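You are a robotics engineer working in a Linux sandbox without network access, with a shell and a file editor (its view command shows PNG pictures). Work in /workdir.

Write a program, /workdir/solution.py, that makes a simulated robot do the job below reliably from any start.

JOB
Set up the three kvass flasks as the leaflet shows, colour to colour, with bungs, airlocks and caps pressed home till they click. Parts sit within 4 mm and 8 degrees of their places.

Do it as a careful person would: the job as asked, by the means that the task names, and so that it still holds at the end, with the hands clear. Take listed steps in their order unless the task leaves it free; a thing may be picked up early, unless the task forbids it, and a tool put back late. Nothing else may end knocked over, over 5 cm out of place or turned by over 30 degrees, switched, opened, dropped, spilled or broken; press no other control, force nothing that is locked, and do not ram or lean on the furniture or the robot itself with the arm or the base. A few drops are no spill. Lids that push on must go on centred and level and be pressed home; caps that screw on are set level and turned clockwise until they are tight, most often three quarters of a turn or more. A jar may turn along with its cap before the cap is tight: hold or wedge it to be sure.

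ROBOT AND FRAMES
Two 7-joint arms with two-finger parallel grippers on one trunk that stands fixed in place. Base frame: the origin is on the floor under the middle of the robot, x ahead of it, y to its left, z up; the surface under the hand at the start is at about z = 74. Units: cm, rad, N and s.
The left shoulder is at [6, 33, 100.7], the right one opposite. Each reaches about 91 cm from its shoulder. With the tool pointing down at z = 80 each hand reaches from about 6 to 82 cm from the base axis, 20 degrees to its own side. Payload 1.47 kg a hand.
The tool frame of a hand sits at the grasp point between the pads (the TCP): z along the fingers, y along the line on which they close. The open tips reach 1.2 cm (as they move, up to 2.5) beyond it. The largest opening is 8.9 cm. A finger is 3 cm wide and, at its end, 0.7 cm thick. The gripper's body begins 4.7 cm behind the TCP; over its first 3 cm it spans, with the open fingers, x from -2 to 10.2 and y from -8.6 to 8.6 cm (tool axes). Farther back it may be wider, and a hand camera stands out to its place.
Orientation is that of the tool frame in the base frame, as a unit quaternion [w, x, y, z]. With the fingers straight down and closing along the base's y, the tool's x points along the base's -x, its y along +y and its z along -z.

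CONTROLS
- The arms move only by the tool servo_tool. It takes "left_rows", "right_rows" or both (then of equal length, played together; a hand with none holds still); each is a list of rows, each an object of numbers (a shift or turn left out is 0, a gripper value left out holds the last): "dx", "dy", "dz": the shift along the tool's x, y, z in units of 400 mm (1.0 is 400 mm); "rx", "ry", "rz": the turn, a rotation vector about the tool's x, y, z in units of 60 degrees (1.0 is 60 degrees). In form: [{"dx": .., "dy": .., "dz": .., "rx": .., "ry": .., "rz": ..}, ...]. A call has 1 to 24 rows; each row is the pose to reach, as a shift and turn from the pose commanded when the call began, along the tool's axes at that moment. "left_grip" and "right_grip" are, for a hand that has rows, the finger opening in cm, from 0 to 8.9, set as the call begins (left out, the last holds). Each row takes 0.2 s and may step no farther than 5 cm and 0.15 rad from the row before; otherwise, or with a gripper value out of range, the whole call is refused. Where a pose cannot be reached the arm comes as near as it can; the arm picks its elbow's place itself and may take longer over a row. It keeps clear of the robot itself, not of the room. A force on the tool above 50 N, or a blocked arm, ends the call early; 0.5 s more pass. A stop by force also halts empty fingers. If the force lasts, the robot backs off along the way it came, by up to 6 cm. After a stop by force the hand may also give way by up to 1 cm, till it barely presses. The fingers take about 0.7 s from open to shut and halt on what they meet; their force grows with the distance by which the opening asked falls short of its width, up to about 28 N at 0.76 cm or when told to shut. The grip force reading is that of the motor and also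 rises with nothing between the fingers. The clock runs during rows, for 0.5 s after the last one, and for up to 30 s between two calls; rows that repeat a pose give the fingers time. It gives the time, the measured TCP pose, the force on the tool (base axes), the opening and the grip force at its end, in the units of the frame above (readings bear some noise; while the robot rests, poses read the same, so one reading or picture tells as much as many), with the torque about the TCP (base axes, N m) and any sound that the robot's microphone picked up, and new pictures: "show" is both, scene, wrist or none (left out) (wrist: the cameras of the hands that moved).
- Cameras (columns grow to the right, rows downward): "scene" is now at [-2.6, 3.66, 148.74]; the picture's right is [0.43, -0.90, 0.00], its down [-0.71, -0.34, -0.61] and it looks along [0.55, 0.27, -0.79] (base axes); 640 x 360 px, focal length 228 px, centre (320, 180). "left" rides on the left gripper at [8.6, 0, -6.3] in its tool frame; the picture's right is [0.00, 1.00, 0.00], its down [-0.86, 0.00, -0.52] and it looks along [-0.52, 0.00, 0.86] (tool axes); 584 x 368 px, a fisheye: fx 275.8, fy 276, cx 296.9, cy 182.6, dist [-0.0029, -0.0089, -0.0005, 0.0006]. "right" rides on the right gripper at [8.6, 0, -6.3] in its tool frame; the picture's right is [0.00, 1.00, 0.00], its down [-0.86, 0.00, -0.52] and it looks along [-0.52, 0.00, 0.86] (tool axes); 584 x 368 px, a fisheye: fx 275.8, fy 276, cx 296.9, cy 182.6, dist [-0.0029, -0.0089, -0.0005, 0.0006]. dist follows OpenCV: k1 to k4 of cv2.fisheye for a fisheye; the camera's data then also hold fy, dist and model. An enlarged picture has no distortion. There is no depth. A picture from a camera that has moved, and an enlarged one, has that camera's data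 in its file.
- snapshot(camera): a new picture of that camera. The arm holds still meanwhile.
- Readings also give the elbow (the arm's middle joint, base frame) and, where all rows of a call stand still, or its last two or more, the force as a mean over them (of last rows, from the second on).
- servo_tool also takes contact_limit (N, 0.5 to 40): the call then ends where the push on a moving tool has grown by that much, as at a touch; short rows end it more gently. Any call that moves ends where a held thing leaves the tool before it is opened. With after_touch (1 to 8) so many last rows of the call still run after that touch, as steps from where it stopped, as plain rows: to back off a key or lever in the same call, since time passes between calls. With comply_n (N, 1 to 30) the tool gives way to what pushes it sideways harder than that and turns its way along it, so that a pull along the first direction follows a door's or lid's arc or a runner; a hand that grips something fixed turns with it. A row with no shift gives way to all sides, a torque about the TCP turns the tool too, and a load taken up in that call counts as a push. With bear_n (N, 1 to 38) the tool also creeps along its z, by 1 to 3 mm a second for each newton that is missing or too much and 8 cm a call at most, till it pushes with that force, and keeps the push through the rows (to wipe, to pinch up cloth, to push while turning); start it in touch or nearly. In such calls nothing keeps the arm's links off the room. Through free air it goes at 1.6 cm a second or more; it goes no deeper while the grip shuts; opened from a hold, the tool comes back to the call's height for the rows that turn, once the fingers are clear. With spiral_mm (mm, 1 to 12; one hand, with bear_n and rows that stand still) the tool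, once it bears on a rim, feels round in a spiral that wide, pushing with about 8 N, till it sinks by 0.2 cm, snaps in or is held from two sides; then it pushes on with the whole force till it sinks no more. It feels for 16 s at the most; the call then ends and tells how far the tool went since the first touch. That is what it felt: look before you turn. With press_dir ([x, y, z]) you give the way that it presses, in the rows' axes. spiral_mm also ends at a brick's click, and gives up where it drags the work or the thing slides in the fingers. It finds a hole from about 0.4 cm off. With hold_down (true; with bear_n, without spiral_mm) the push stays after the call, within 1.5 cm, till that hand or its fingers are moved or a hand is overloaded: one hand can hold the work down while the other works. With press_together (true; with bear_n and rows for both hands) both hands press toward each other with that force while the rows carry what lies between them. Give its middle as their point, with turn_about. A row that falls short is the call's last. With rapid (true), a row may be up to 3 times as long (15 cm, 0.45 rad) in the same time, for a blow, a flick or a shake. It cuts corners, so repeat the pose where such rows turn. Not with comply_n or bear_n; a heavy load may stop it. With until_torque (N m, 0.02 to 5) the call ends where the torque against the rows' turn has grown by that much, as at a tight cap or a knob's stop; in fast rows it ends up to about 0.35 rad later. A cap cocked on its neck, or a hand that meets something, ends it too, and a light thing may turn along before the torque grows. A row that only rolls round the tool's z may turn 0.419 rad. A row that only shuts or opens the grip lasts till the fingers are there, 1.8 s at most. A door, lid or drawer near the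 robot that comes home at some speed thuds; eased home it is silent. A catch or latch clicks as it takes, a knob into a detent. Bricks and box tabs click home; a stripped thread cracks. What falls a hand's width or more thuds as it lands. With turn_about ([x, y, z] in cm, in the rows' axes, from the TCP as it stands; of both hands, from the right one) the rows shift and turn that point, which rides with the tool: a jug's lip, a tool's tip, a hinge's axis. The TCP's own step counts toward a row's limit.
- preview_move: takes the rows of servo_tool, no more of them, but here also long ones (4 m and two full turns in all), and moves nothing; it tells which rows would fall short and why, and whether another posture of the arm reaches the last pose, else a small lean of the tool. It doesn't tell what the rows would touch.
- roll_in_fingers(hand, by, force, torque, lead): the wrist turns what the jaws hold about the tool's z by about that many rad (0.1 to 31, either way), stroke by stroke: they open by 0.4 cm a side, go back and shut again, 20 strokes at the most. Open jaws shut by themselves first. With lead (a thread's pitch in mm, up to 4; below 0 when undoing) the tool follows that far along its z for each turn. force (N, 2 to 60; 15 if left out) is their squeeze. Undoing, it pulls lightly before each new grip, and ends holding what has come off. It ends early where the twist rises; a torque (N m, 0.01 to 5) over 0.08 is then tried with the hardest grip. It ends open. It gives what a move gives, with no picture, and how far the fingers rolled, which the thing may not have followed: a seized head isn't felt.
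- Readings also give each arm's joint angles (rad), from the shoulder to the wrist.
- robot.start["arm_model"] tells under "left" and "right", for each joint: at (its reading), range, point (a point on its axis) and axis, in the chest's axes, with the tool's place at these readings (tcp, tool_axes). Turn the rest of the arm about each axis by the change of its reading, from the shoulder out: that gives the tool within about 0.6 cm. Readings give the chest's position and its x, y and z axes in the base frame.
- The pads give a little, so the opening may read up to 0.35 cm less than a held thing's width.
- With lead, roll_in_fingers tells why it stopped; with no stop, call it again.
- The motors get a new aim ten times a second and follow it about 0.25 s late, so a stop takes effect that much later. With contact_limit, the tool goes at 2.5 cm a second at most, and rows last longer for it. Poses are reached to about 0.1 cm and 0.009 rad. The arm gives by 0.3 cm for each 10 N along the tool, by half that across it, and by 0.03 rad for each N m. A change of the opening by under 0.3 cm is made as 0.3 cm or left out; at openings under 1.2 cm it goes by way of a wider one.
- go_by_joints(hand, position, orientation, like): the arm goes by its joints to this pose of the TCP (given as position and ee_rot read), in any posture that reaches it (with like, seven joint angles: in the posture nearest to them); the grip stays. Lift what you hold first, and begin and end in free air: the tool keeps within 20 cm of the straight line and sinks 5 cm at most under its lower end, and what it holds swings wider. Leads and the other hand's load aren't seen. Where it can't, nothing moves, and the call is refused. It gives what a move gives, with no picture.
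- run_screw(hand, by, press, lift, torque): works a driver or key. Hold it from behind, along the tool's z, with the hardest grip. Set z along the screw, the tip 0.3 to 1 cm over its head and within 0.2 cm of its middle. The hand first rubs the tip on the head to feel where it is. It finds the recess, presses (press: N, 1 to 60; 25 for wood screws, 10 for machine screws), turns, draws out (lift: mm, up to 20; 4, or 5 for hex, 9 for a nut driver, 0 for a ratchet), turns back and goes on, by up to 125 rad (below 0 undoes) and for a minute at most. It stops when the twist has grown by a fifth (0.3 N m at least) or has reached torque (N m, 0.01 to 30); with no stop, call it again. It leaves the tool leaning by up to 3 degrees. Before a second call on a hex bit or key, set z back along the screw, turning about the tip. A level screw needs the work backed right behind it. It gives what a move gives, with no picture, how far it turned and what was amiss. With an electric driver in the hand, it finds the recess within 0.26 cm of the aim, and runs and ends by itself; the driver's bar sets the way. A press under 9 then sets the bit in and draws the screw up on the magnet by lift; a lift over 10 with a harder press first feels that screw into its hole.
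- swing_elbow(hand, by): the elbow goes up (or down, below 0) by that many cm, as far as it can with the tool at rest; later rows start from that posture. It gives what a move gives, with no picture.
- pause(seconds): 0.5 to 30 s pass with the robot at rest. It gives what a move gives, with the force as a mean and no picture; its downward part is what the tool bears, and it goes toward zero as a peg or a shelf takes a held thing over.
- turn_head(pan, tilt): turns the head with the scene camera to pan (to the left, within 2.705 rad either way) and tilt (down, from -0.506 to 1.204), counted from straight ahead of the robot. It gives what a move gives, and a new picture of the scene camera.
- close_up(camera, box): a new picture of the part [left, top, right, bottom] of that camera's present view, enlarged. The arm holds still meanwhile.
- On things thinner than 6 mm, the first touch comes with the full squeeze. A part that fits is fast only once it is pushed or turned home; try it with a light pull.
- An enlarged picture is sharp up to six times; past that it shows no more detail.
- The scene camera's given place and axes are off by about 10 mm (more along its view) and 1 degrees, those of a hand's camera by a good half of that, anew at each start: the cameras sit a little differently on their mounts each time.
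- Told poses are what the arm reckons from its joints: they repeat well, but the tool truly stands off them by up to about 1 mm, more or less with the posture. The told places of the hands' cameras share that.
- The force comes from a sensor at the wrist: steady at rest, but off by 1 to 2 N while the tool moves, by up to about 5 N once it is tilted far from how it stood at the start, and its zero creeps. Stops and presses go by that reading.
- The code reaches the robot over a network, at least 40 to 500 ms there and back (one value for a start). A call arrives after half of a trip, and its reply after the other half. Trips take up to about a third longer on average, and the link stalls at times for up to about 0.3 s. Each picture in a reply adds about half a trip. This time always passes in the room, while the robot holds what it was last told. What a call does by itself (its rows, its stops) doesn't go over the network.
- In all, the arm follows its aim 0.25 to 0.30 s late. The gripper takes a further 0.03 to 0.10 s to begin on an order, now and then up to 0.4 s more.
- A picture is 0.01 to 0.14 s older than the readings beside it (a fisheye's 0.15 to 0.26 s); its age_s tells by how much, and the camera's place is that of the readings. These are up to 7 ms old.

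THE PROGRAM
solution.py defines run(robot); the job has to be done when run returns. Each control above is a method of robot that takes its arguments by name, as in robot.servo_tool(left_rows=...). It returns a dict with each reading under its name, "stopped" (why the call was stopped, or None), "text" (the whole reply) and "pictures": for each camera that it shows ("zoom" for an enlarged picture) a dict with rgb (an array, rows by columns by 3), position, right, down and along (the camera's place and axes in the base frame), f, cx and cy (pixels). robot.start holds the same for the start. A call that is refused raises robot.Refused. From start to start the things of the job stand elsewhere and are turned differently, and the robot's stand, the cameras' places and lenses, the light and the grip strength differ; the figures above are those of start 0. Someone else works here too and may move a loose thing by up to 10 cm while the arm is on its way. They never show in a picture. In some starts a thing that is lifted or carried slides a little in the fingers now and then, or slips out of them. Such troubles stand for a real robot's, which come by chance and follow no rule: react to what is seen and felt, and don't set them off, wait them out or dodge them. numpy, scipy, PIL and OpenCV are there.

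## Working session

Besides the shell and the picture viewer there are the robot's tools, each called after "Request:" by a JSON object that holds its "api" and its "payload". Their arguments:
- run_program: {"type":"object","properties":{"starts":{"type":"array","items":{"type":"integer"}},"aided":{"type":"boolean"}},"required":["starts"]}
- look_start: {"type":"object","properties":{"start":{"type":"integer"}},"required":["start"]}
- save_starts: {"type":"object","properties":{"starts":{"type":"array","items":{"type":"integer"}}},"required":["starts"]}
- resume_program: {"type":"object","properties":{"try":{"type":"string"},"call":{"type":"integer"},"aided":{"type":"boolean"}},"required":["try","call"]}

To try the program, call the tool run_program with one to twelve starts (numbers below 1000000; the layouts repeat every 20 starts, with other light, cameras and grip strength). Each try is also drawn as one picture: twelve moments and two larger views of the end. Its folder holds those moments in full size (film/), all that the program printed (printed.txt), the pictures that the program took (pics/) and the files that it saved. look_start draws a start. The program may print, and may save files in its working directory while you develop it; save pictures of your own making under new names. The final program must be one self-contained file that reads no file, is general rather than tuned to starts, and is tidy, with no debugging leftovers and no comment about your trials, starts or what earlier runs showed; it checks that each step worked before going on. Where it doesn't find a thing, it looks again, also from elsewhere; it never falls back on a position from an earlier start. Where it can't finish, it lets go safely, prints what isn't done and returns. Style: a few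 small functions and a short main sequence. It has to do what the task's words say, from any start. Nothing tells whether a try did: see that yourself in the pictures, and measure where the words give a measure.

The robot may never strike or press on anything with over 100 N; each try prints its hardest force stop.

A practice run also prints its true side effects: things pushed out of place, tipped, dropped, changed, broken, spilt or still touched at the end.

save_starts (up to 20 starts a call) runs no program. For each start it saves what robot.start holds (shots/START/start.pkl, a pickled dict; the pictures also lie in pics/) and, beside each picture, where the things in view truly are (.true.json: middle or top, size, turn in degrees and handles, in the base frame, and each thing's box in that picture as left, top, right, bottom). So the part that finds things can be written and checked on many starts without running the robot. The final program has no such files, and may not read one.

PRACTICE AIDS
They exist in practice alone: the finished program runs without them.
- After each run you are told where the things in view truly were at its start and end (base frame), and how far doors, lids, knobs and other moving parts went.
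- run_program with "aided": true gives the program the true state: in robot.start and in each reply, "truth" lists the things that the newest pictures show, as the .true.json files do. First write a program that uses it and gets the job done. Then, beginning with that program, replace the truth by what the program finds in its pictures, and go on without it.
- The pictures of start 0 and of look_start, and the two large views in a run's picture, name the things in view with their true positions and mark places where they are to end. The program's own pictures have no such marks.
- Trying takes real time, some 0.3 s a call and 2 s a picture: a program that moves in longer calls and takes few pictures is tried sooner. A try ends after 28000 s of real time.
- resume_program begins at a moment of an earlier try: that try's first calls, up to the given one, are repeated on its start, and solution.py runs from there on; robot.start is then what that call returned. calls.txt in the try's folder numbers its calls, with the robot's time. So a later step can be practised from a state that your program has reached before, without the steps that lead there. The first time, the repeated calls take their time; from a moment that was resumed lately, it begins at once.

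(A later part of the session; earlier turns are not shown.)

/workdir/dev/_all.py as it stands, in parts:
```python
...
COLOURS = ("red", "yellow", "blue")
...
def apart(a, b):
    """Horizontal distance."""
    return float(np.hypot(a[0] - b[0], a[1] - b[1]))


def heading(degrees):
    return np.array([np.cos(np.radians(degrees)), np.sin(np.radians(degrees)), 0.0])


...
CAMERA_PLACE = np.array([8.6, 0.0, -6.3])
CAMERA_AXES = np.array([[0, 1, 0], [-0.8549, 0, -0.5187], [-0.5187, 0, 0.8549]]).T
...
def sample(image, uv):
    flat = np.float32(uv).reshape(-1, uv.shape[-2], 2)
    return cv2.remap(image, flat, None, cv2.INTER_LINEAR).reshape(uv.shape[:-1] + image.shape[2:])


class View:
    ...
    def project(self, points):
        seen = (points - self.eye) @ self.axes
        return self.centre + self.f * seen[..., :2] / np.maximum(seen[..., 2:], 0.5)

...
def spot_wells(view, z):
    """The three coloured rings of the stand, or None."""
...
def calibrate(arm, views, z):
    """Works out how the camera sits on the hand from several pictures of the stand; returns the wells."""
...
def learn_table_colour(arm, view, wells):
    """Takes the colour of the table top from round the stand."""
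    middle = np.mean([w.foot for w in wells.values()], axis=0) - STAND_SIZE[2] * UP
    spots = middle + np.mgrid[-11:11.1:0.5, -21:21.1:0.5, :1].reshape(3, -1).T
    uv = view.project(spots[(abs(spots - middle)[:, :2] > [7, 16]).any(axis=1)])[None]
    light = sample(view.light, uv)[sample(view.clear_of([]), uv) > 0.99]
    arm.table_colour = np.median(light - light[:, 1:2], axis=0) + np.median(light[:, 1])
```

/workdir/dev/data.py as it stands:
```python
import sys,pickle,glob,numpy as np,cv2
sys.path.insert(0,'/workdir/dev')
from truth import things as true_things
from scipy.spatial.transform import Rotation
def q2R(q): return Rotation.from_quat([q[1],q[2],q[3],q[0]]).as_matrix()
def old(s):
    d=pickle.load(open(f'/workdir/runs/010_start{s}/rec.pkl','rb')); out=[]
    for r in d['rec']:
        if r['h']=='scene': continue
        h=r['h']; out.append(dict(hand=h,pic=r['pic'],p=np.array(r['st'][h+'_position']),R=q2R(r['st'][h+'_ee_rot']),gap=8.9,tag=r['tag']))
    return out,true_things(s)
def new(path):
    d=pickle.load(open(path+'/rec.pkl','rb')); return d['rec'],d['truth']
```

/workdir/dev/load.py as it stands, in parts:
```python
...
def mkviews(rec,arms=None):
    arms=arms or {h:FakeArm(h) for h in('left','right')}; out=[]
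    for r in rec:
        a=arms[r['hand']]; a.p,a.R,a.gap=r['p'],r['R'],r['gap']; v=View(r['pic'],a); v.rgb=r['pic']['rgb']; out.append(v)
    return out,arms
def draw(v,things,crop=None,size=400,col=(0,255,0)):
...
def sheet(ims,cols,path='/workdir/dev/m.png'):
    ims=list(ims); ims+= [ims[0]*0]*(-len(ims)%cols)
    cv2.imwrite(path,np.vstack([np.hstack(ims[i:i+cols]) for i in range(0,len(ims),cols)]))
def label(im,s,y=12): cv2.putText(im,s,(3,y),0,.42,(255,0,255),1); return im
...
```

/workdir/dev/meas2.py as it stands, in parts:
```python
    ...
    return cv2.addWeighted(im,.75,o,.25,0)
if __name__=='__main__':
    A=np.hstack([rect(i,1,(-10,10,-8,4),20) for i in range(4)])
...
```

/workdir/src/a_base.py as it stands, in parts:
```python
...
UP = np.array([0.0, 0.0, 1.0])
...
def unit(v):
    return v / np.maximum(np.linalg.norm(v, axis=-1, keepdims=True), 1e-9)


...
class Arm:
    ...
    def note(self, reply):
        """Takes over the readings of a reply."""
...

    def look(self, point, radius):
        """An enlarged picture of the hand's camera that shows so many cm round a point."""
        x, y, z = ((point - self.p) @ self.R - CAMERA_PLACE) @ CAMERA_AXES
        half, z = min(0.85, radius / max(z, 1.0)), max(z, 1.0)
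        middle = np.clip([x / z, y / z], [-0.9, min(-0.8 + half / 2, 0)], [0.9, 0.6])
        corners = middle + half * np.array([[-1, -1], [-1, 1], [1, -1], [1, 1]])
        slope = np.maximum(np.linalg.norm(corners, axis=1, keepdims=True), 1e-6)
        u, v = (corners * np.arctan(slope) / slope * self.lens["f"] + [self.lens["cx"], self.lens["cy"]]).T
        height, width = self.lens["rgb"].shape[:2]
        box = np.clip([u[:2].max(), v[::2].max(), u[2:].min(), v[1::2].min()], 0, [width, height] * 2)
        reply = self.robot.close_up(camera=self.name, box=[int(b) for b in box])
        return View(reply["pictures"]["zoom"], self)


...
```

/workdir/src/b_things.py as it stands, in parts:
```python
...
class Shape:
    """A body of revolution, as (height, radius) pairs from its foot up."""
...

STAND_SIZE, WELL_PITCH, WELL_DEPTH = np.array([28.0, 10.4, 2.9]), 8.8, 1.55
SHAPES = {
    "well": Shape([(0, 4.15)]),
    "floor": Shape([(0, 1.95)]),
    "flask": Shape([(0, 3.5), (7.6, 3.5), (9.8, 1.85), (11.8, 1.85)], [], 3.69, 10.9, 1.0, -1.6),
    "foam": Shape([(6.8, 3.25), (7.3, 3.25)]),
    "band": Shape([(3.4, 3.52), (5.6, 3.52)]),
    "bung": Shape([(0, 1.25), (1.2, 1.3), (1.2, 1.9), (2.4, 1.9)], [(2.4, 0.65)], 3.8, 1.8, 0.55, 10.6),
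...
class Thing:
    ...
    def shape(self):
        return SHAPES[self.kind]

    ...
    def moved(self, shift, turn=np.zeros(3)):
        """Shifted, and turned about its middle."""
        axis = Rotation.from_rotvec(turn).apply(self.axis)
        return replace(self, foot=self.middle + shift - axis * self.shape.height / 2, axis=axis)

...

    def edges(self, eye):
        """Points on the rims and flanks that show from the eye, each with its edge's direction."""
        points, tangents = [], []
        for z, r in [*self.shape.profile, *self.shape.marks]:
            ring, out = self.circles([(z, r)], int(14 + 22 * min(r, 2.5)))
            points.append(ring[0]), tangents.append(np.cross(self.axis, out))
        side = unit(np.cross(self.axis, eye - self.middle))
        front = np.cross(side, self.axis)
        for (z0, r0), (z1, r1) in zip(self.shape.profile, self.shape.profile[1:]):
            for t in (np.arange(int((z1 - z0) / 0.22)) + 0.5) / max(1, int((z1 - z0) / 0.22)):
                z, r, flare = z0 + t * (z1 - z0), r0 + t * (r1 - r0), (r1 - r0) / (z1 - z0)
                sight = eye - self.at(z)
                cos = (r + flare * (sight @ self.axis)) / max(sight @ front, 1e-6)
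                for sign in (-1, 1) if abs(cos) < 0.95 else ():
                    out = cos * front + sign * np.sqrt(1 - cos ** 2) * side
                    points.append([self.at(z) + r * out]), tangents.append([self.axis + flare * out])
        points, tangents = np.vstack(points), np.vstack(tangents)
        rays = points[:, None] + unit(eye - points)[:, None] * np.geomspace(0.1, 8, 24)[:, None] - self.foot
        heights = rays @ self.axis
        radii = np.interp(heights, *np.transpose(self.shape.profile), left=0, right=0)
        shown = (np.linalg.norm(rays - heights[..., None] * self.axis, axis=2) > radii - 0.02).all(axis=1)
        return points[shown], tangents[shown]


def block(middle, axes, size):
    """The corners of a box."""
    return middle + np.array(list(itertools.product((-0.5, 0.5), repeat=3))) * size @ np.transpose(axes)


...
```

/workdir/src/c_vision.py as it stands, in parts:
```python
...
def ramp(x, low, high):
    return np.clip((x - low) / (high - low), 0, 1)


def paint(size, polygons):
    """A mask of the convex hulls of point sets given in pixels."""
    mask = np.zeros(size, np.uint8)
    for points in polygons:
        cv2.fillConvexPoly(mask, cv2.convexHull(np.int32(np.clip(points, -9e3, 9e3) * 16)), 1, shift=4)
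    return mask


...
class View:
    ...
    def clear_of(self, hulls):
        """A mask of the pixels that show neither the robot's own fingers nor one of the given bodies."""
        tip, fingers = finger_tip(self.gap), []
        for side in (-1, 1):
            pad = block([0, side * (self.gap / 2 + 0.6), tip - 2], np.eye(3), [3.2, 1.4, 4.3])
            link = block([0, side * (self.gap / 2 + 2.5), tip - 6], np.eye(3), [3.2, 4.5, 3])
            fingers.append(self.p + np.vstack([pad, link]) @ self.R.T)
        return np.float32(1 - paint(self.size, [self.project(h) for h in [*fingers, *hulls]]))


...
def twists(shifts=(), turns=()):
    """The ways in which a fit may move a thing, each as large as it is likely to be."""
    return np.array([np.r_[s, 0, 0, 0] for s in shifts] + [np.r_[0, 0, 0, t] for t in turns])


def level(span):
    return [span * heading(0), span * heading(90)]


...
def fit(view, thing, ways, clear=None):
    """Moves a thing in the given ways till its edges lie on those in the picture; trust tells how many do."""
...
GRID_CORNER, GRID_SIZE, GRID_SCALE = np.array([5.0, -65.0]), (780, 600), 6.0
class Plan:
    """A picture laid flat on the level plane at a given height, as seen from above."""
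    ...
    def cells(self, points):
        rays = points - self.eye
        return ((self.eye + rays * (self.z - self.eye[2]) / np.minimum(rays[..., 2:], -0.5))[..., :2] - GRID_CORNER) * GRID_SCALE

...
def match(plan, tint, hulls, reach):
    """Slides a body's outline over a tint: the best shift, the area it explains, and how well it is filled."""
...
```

```bash
cd /workdir/dev && cat > t3.py <<'E'
from load import *
sets=[old(s) for s in [0,1,2,3,4,6,7,8,9]]+[new('/workdir/runs/011_start5'),new('/workdir/runs/011_start10')]
for rec,T in sets:
  line={}
  for w in (0,.5,1):
    rr=[]
    for r in rec:
        if r['pic']['f']<300: continue
        p=r['pic']; Rc=np.array([p['right'],p['down'],p['along']]).T; R=Rotation.from_matrix(Rc@CAMERA_AXES.T)
        R=(Rotation.from_rotvec(w*(R*Rotation.from_matrix(r['R']).inv()).as_rotvec())*Rotation.from_matrix(r['R'])).as_matrix()
        eye=w*p['position']+(1-w)*(r['p']+r['R']@CAMERA_PLACE)
        rr.append(dict(r,R=R,p=eye-R@CAMERA_PLACE))
    V,arms=mkviews(rr)
    for h,a in arms.items():
        calibrate(a,[v for v in V if v.arm is a],76.9); line.setdefault(h,[]).append(round(float(calibrate.res[:-9].std()),2))
        if w==1: line[h].append(a.mount*[1,1,1,100,100,100])
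  print(line)
E
python3 t3.py
```

```text
{'left': [0.18, 0.16, 0.19, array([ 0.83,  0.41,  0.02, -0.82, -1.21,  0.67])], 'right': [0.28, 0.16, 0.16, array([-0.17,  0.07,  0.18, -0.43, -1.15,  0.84])]}
{'left': [0.91, 0.64, 0.39, array([ 0.75,  0.05,  0.54,  0.4 ,  2.98, -1.92])], 'right': [0.73, 0.54, 0.39, array([-0.23,  0.83, -0.51, -0.2 , -1.25,  1.14])]}
{'left': [0.25, 0.15, 0.13, array([ 0.19,  0.19,  0.25,  0.64,  1.5 , -0.2 ])], 'right': [0.52, 0.29, 0.13, array([ 0.26,  0.39,  0.75,  0.04,  0.3 , -1.64])]}
{'left': [0.2, 0.21, 0.34, array([ 0.7 ,  0.84,  0.66, -0.19, -2.08,  3.41])], 'right': [0.27, 0.27, 0.29, array([-0.22, -0.63,  0.96, -0.24,  1.68, -1.85])]}
{'left': [0.16, 0.19, 0.26, array([-0.16,  0.21,  0.24, -0.38,  1.39, -0.59])], 'right': [0.5, 0.22, 0.23, array([ 0.94,  0.22, -0.97, -0.76, -0.65, -1.43])]}
{'left': [0.36, 0.19, 0.11, array([ 1.  , -0.05, -0.77,  0.2 ,  0.28, -0.1 ])], 'right': [0.31, 0.3, 0.31, array([ 0.1 ,  0.35,  0.79, -0.09,  1.98, -0.98])]}
{'left': [0.51, 0.42, 0.48, array([-0.91,  0.6 ,  0.75,  0.16, -3.05,  3.91])], 'right': [0.15, 0.17, 0.21, array([-0.53, -0.04,  0.  , -0.12,  0.77, -0.17])]}
{'left': [0.41, 0.29, 0.2, array([ 0.61, -0.91,  0.28, -1.46,  1.97, -0.95])], 'right': [0.2, 0.22, 0.24, array([-0.47,  0.26,  1.22,  0.01, -0.19, -0.44])]}
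{'left': [0.42, 0.23, 0.07, array([ 0.24,  0.05, -0.52, -0.16, -1.  ,  0.86])], 'right': [0.13, 0.13, 0.14, array([ 0.17,  0.2 , -0.08, -0.17,  0.21, -0.83])]}
{'left': [0.18, 0.14, 0.15, array([-0.1 ,  0.39,  0.56, -0.57,  0.15,  1.32])], 'right': [0.14, 0.19, 0.25, array([-0.27, -0.13,  0.64, -0.05,  1.08, -0.51])]}
{'left': [0.14, 0.15, 0.15, array([ 0.52,  0.71, -0.45,  0.19,  0.96,  0.17])], 'right': [0.22, 0.19, 0.19, array([-0.11,  0.51,  0.29, -0.32, -0.47,  0.03])]}
```

```bash
cd /workdir && sed -i 's/8.8, 1.55$/8.8, 1.6/' src/b_things.py && python3 - <<'E'
import re
s=open('src/a_base.py').read()
s=s.replace('''    def look(self, point, radius):
        """An enlarged picture of the hand's camera that shows so many cm round a point."""
''','''    def come_to_rest(self):
        for _ in range(6):
            before = self.p + self.R @ CAMERA_PLACE
            self.note(self.robot.pause(seconds=0.6))
            if np.linalg.norm(self.p + self.R @ CAMERA_PLACE - before) < 0.04:
                return

    def look(self, point, radius):
        """An enlarged picture of the hand's camera that shows so many cm round a point."""
        self.come_to_rest()
''')
open('src/a_base.py','w').write(s)
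E
cd dev && cat > t4.py <<'E'
from load import *
def prep(path):
    rec,T=new(path); V,arms=mkviews(rec)
    for h,a in arms.items():
        vs=[v for v in V if v.arm is a]
        for v in vs:
            w=spot_wells(v,76.9)
            if w: learn_table_colour(a,v,w); break
        calibrate(a,vs,76.9)
    return V,T
if __name__=='__main__':
  ims=[]
  for path in ['/workdir/runs/011_start5','/workdir/runs/011_start10']:
    V,T=prep(path)
    for t in T:
        if 'kvass' not in t['name']: continue
        C=np.array(t['centre']); C[2]=74
        for v in V:
            uv=v.project(C+[0,0,5]); 
            if abs(uv-292).max()>240: continue
            d=(v.eye-C)*[1,1,0]
            if np.linalg.norm(d)<12: continue
            f=unit(d); s=np.cross(UP,f)
            z,a=np.mgrid[12:0:-1/30,-1.2:1.2:1/30]
            row=[]
            for r in(3.5,3.25):
                P=C+z[...,None]*UP+r*(np.cos(a*.7)[...,None]*f+np.sin(a*.7)[...,None]*s)
                im=np.ascontiguousarray(sample(v.rgb,v.project(P))[...,::-1]); row.append(im)
            im=np.hstack(row)
            for k in range(12): cv2.line(im,(66,360-30*k),(78,360-30*k),(0,255,0),1); cv2.putText(im,str(k),(50,364-30*k),0,.35,(0,255,0))
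            ims.append(label(im,'%.0f'%np.linalg.norm(d)))
  top=np.hstack(ims[:12])
  V,T=prep('/workdir/runs/011_start5'); row=[]
  for v,z in((V[0],74),(V[8],74),(V[7],74)):
    x,y=np.mgrid[85:40:-1/12.8,30:-30:-1/9.6]
    x,y=np.mgrid[85:40:-1/9.6,30:-30:-1/9.6]
    im=np.ascontiguousarray(sample(v.rgb,v.project(np.dstack([x,y,x*0+z])))[...,::-1])
    for k in range(40,86,5): cv2.putText(im,'%d-'%k,(0,int((85-k)*9.6)+4),0,.35,(0,255,0))
    for k in range(-30,31,5): cv2.putText(im,'|%d'%k,(int((30-k)*9.6),425),0,.35,(0,255,0))
    row.append(im)
  row=np.hstack(row); W=max(row.shape[1],top.shape[1]); pad=lambda a:np.pad(a,((0,0),(0,W-a.shape[1]),(0,0)))
  cv2.imwrite('m.png',np.vstack([pad(top),pad(row)]))
E
python3 t4.py
```

```text
(no output)
```

View /workdir/dev/m.png

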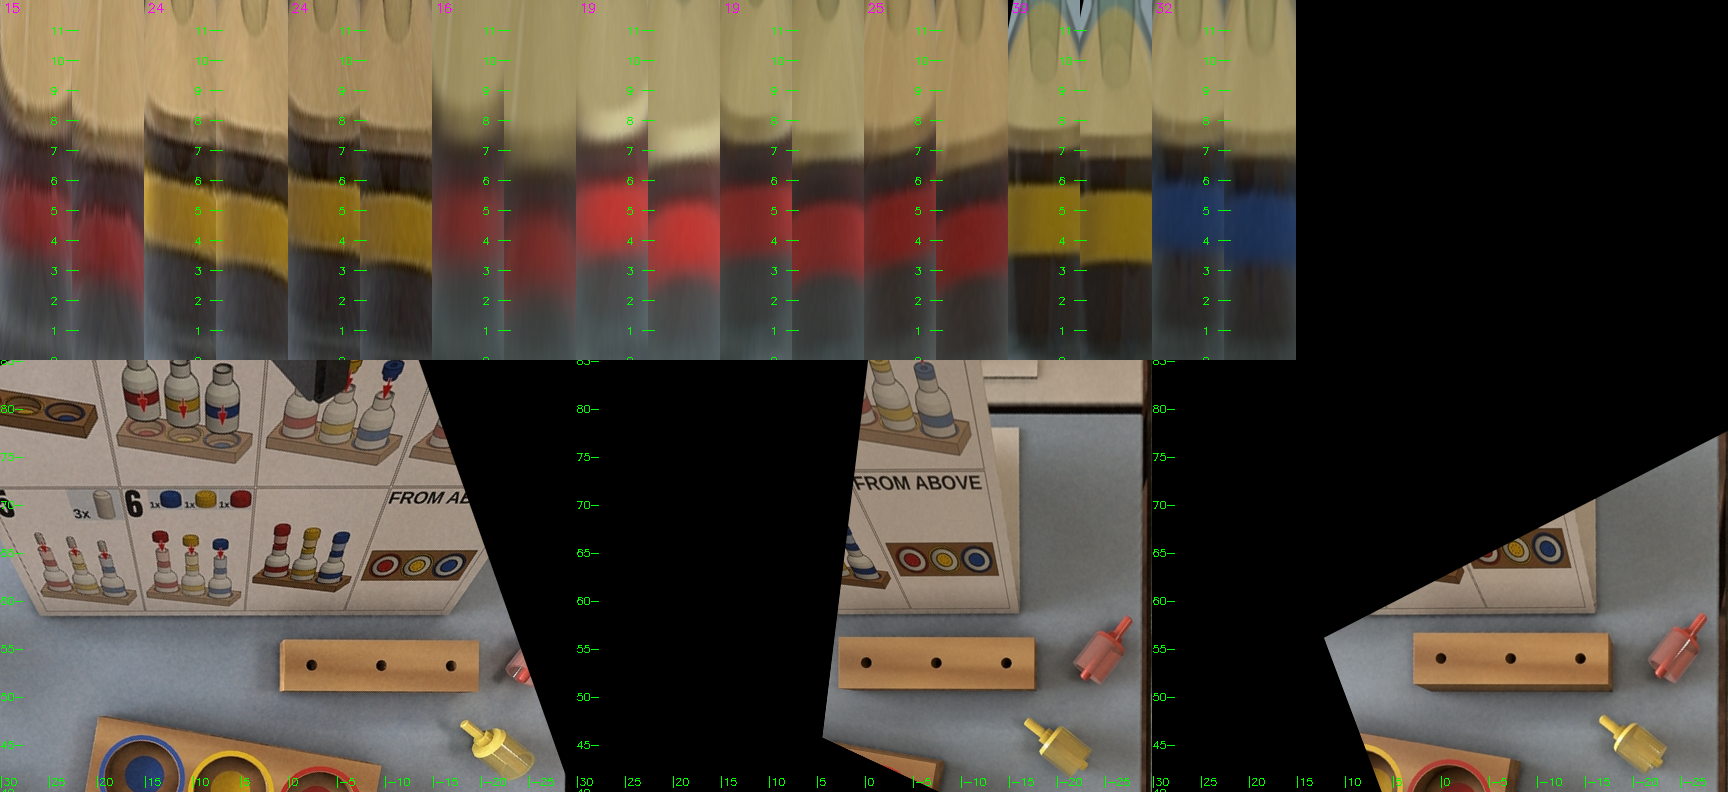

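```bash
cd /workdir && python3 - <<'E'
s=open('src/b_things.py').read()
s=s.replace('"foam": Shape([(6.8, 3.25), (7.3, 3.25)]),','"foam": Shape([(6.8, 3.25), (7.5, 3.25)]),').replace('"band": Shape([(3.4, 3.52), (5.6, 3.52)]),','"band": Shape([(3.6, 3.5), (5.9, 3.5)]),')
s=s.replace('STAND_SIZE, WELL_PITCH, WELL_DEPTH = np.array([28.0, 10.4, 2.9]), 8.8, 1.6\n','STAND_SIZE, RACK_SIZE, LEAFLET_SIZE = (10.4, 28.0, 2.9), (5.0, 19.0, 3.0), (19.4, 41.8, 26.0)\nWELL_PITCH, WELL_DEPTH, LEAFLET_LEAN = 8.8, 1.6, np.radians(30)\n')
s=s.replace('''def block(middle, axes, size):
    """The corners of a box."""
    return middle + np.array(list(itertools.product((-0.5, 0.5), repeat=3))) * size @ np.transpose(axes)
''','''def corners(middle, size):
    return middle + np.array(list(itertools.product((-0.5, 0.5), repeat=3))) * size


@dataclass(eq=False)
class Block:
    """A box that stands on the table; its front may lean back."""
    foot: np.ndarray
    yaw: float
    size: tuple
    lean: float = 0.0

    @property
    def axes(self):
        return np.array([heading(self.yaw), heading(self.yaw + 90), UP])

    def hulls(self):
        points = corners(UP * self.size[2] / 2, self.size)
        if self.lean:
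            points[1::2, 0] = self.size[2] * np.tan(self.lean) - self.size[0] / 2
        return [self.foot + points @ self.axes]

    def distance(self, points):
        x, y, z = np.moveaxis((points - self.foot) @ self.axes.T, -1, 0)
        front = z * np.sin(self.lean) - (x + self.size[0] / 2) * np.cos(self.lean)
        return outside(np.maximum(front, x - self.size[0] / 2), abs(y) - self.size[1] / 2, z - self.size[2])


def outside(*gaps):
    """The distance from a body, given the distances from its faces."""
    return np.sqrt(sum(np.maximum(g, 0) ** 2 for g in gaps)) + np.minimum(np.maximum.reduce(gaps), 0)
''')
s=s.replace('''    def edges(self, eye):''','''    def distance(self, points):
        """How far points are from it and from the space under it."""
        offset = points - self.foot
        height = offset @ self.axis
        radius = np.linalg.norm(offset - height[..., None] * self.axis, axis=-1)
        return np.minimum.reduce([outside(radius - max(r0, r1), abs(height - (z0 + z1) / 2) - (z1 - z0) / 2)
                                  for (z0, r0), (z1, r1) in zip(self.shape.profile, self.shape.profile[1:]) if z1 > z0])

    def edges(self, eye):''')
open('src/b_things.py','w').write(s)
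s=open('src/c_vision.py').read()
s=s.replace('block([0, side * (self.gap / 2 + 0.6), tip - 2], np.eye(3), ','corners([0, side * (self.gap / 2 + 0.6), tip - 2], ').replace('block([0, side * (self.gap / 2 + 2.5), tip - 6], np.eye(3), ','corners([0, side * (self.gap / 2 + 2.5), tip - 6], ')
open('src/c_vision.py','w').write(s)
E
cat > src/e_spot.py <<'E'


def spot_block(evidence, plan, size):
    """The foot and yaw of the rectangle that best covers the evidence, with none round it."""
    found = []
    x, y = np.mgrid[-160:161, -160:161][::-1] / GRID_SCALE
    for yaw in np.arange(-12, 12.1, 1.5):
        c, s, _ = heading(yaw)
        beyond = np.maximum(abs(x * c + y * s) - size[0] / 2, abs(y * c - x * s) - size[1] / 2)
        stencil = np.float32(-np.sign(beyond) * (abs(beyond) < 2))
        _, score, _, cell = cv2.minMaxLoc(cv2.filter2D(evidence, -1, stencil / (stencil > 0).sum()))
        found.append((score, yaw, plan.place(np.array(cell))))
    return max(found, key=lambda f: f[0])


def spot_furniture(views, stand):
    """The leaflet and the wooden rack, as far as they are found."""
    plans = [Plan(view, stand.foot[2]) for view in views]
    table, paper = (np.max([cv2.blur(plan.tint(name), (3, 3)) for plan in plans], axis=0) for name in ("table", "white"))
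    score, yaw, place = spot_block(paper * (1 - table) - table, plans[0], LEAFLET_SIZE)
    found = [Block(place, yaw, LEAFLET_SIZE, LEAFLET_LEAN)] if score > 0.4 else []
    spot_furniture.sc = [score]
    plans = [Plan(view, stand.foot[2] + RACK_SIZE[2], stand.hulls()) for view in views]
    wood = sum(plan.tint("wood") for plan in plans) / np.maximum(sum(plan.seen for plan in plans), 1)
    score, yaw, place = spot_block(wood, plans[0], RACK_SIZE)
    spot_furniture.sc += [score]
    return found + [Block(place - RACK_SIZE[2] * UP, yaw, RACK_SIZE)] * (score > 0.4)


def resting(kind, colour, spot, axis):
    """A thing with its middle over a spot of the table, on which it rests."""
    shape = SHAPES[kind]
    lowest = min(z * axis[2] - r * np.hypot(axis[0], axis[1]) for z, r in shape.profile)
    return Thing(kind, colour, spot - axis * [1, 1, 0] * shape.height / 2 - lowest * UP, axis)


def guesses(colour, spot):
    """What a patch of that colour may be."""
    if colour == "white":
        return [resting("bell", colour, spot, UP)]
    if colour == "foam":
        return [Thing("foam", colour, spot, UP)]
    return [resting("bung", colour, spot, UP), resting("cap", colour, spot, UP),
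            *(resting("airlock", colour, spot, heading(a)) for a in range(0, 360, 15))]


def on_table(thing, span):
    """The ways in which a thing can lie a little differently on the table."""
    return twists(level(span), [] if abs(thing.axis[2]) > 0.99 else [0.2 * UP])


def spot_colour(plan, colour, table):
    """The things that explain the patches of one colour."""
    tint, bare, found = plan.tint(colour), plan.tint("table"), []
    left = np.uint8(cv2.morphologyEx(tint, cv2.MORPH_CLOSE, np.ones((9, 9))) > 0.5)
    for _ in range(12):
        _, radius, _, cell = cv2.minMaxLoc(cv2.distanceTransform(left, cv2.DIST_L2, 3))
        if radius < {"white": 0.6, "foam": 2.0}.get(colour, 0.9) * GRID_SCALE:
            break
        if radius > (2.2 if colour == "white" else 4.5) * GRID_SCALE:
            cv2.floodFill(left, None, cell, 0)
            continue
        spot = plan.place(np.array(cell)) * [1, 1, 0] + table * UP
        matches = [(*match(plan, tint, guess.hulls(), 2.5), guess) for guess in guesses(colour, spot)]
        shift, _, filled, guess = max(matches, key=lambda m: m[1])
        cv2.circle(left, cell, int(radius + 3), 0, -1)
        if filled > 0.45:
            thing = fit(plan.view, guess.moved(shift), on_table(guess, 0.5), plan.clear)
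            mask = paint(GRID_SIZE, [plan.cells(h) for h in thing.hulls()])
            border = cv2.dilate(mask, np.ones((13, 13))) > mask
            thing.info = (filled, thing.trust, bare[border].sum() / max(plan.seen[border].sum(), 1))
            thing.trust *= filled * ramp(bare[border].sum() / max(plan.seen[border].sum(), 1), 0.05, 0.3)
            if thing.trust > 0.15:
                found.append(thing)
                left[border | (mask > 0)], tint[mask > 0] = 0, 0
    return found
E
cd dev && cat > t5.py <<'E'
from load import *
import time
from t4 import prep
def tname(t):
    n=t['name']; return ('white','bell') if 'bell' in n else ('foam','foam') if 'kvass' in n else (n.split()[0],n.split()[-1])
for path in sys.argv[1:]:
    V,T=prep(path); St=[t for t in T if t['name']=='flask stand'][0]
    stand=Block(np.r_[St['centre'][:2],74],St['yaw']+90,STAND_SIZE)
    t0=time.time(); F=spot_furniture(V,stand); print([(b.foot,b.yaw) for b in F],spot_furniture.sc,time.time()-t0)
    ims=[]
    for v in V:
        t0=time.time()
        fo=spot_colour(Plan(v,81.2,stand.hulls()),'foam',74)
        hulls=[h for b in [stand,F[0]]+[Thing('band','',f.foot,UP) for f in fo]+fo for h in b.hulls()]
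        plan=Plan(v,75.8,hulls); found=fo+[t for c in COLOURS+('white',) for t in spot_colour(plan,c,74)]
        s=''
        for f in found:
            c=[t for t in T if tname(t)==(f.colour,f.kind)]; d=min([apart(t['centre'],f.middle) for t in c])
            s+=' %s%s:%.2f(%.2f)'%(f.colour[0],f.kind[:2],d,f.trust)+('!!'+str(np.round(f.info,2)) if d>.5 else '')
        print('%.1fs'%(time.time()-t0),s); ims.append(draw(v,found+[b.hulls()[0] for b in F],size=440))
sheet(ims,4)
E
python3 t5.py ../runs/011_start5 ../runs/011_start10
```

```text
[(array([68.33,  4.67, 74.  ]), np.float64(0.0)), (array([52.67, -8.5 , 74.  ]), np.float64(0.0))] [1.233615756034851, 0.7971935868263245] 1.0706357955932617
0.5s  rca:0.19(0.55) ybu:0.21(0.48) yai:0.13(0.55) bca:0.17(0.54) bbu:0.11(0.64) wbe:0.19(0.47) wbe:0.13(0.54) wbe:29.56(0.18)!![0.47 0.38 0.87] wbe:0.31(0.41)
0.5s  ffo:0.12(0.66) ffo:0.16(0.48) ffo:0.06(0.74) rca:0.13(0.55) ybu:0.17(0.59) wbe:14.98(0.17)!![0.6  0.28 0.63] wbe:0.11(0.57) wbe:0.05(0.49) wbe:0.15(0.52)
0.5s  ffo:0.12(0.59) wbe:0.10(0.52) wbe:0.23(0.55) wbe:0.19(0.55)
0.3s  rca:0.10(0.57) yca:0.11(0.49) ybu:0.11(0.55) bca:0.09(0.59) wbe:0.29(0.40)
0.4s  rca:0.10(0.56) yca:0.15(0.46) ybu:0.11(0.57) bca:0.12(0.55) wbe:0.40(0.60)
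0.3s  rca:0.07(0.44) ybu:0.10(0.78) bca:0.08(0.58) wbe:29.59(0.22)!![0.74 0.3  0.78] wbe:0.41(0.52)
0.6s  rca:0.09(0.57) rbu:0.09(0.65) rai:0.08(0.55) yca:0.08(0.73) ybu:0.07(0.65) yai:0.05(0.63) bca:0.01(0.72) bbu:0.08(0.58) bai:0.12(0.70)
0.7s  rbu:0.13(0.59) rai:0.02(0.56) yca:0.13(0.62) yai:0.08(0.59) bbu:0.06(0.71) bai:0.11(0.67)
0.6s  rai:0.09(0.58) yai:0.15(0.65)
0.4s  rca:0.08(0.42) yca:0.03(0.49) ybu:0.05(0.58) bca:0.07(0.58) bbu:0.02(0.69) bai:0.05(0.42)
0.3s  rca:0.13(0.42) yca:0.07(0.53) ybu:0.08(0.58) bca:0.05(0.51)
0.6s  rca:0.05(0.42) rai:0.09(0.61) yca:0.12(0.48) yai:0.07(0.37) ybu:0.08(0.74) bca:0.07(0.44) bbu:0.10(0.52) wbe:0.29(0.36)
[(array([88.83,  5.  , 74.  ]), np.float64(0.0)), (array([72.67, -8.33, 74.  ]), np.float64(0.0))] [1.0761224031448364, 0.9003912210464478] 1.116912841796875
0.7s  ffo:0.12(0.43) ffo:0.11(0.58) rca:0.03(0.64) rbu:0.09(0.51) ybu:0.10(0.60) yai:0.04(0.52) bca:0.09(0.67) bai:0.02(0.67) bbu:0.02(0.53) wbe:0.10(0.50) wbe:0.12(0.46) wbe:0.08(0.51)
0.3s  ffo:0.09(0.57) ffo:0.13(0.68) ffo:0.10(0.67) yai:0.02(0.55) wbe:0.08(0.39) wbe:0.15(0.44)
0.2s  ffo:0.12(0.75) ffo:0.10(0.60) ffo:0.31(0.34) wbe:0.10(0.34) wbe:0.20(0.48)
0.5s  rca:0.07(0.38) rai:52.97(0.15)!![0.55 0.28 0.43] ybu:0.04(0.50) yai:0.06(0.55) bbu:0.08(0.62) wbe:0.05(0.50) wbe:0.10(0.49) wbe:0.11(0.42)
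0.4s  ffo:0.03(0.42) rca:0.05(0.50) yai:0.06(0.50) ybu:0.05(0.46) bbu:0.04(0.63) wbe:0.05(0.40) wbe:0.08(0.43)
0.3s  ffo:0.06(0.56) rca:0.05(0.47) yai:0.07(0.46) bbu:0.06(0.69) wbe:0.31(0.44) wbe:0.04(0.40)
0.9s  ffo:0.27(0.53) rca:0.16(0.57) rbu:0.08(0.34) rai:0.04(0.56) yca:0.23(0.46) ybu:0.13(0.46) yai:0.17(0.51) bca:0.03(0.58) bca:8.63(0.29)!![0.88 0.33 0.98] bai:0.10(0.65) wbe:0.11(0.51) wbe:0.14(0.46) wbe:0.14(0.50)
0.9s  rca:0.24(0.53) rbu:0.07(0.49) rai:0.17(0.53) yca:0.14(0.49) ybu:0.15(0.38) bca:0.07(0.60) bbu:0.15(0.69) bai:0.06(0.59) wbe:0.45(0.47) wbe:0.17(0.53)
0.8s  rbu:0.05(0.58) rai:0.13(0.56) yca:0.09(0.52) bca:0.02(0.58) bai:0.10(0.42) wbe:0.12(0.50)
0.5s  rca:0.11(0.46) rbu:0.09(0.43) ybu:0.10(0.53) yai:0.07(0.43) bbu:0.11(0.60) wbe:0.14(0.50) wbe:0.14(0.48) wbe:0.15(0.45)
0.4s  rca:0.10(0.34) yai:0.07(0.40) ybu:0.09(0.42) bbu:0.11(0.56) wbe:0.15(0.43) wbe:0.12(0.47)
0.5s  rca:0.21(0.30) rbu:0.17(0.33) yai:0.09(0.45) bca:0.17(0.46) bbu:0.10(0.52) wbe:0.12(0.46) wbe:0.16(0.41)
```

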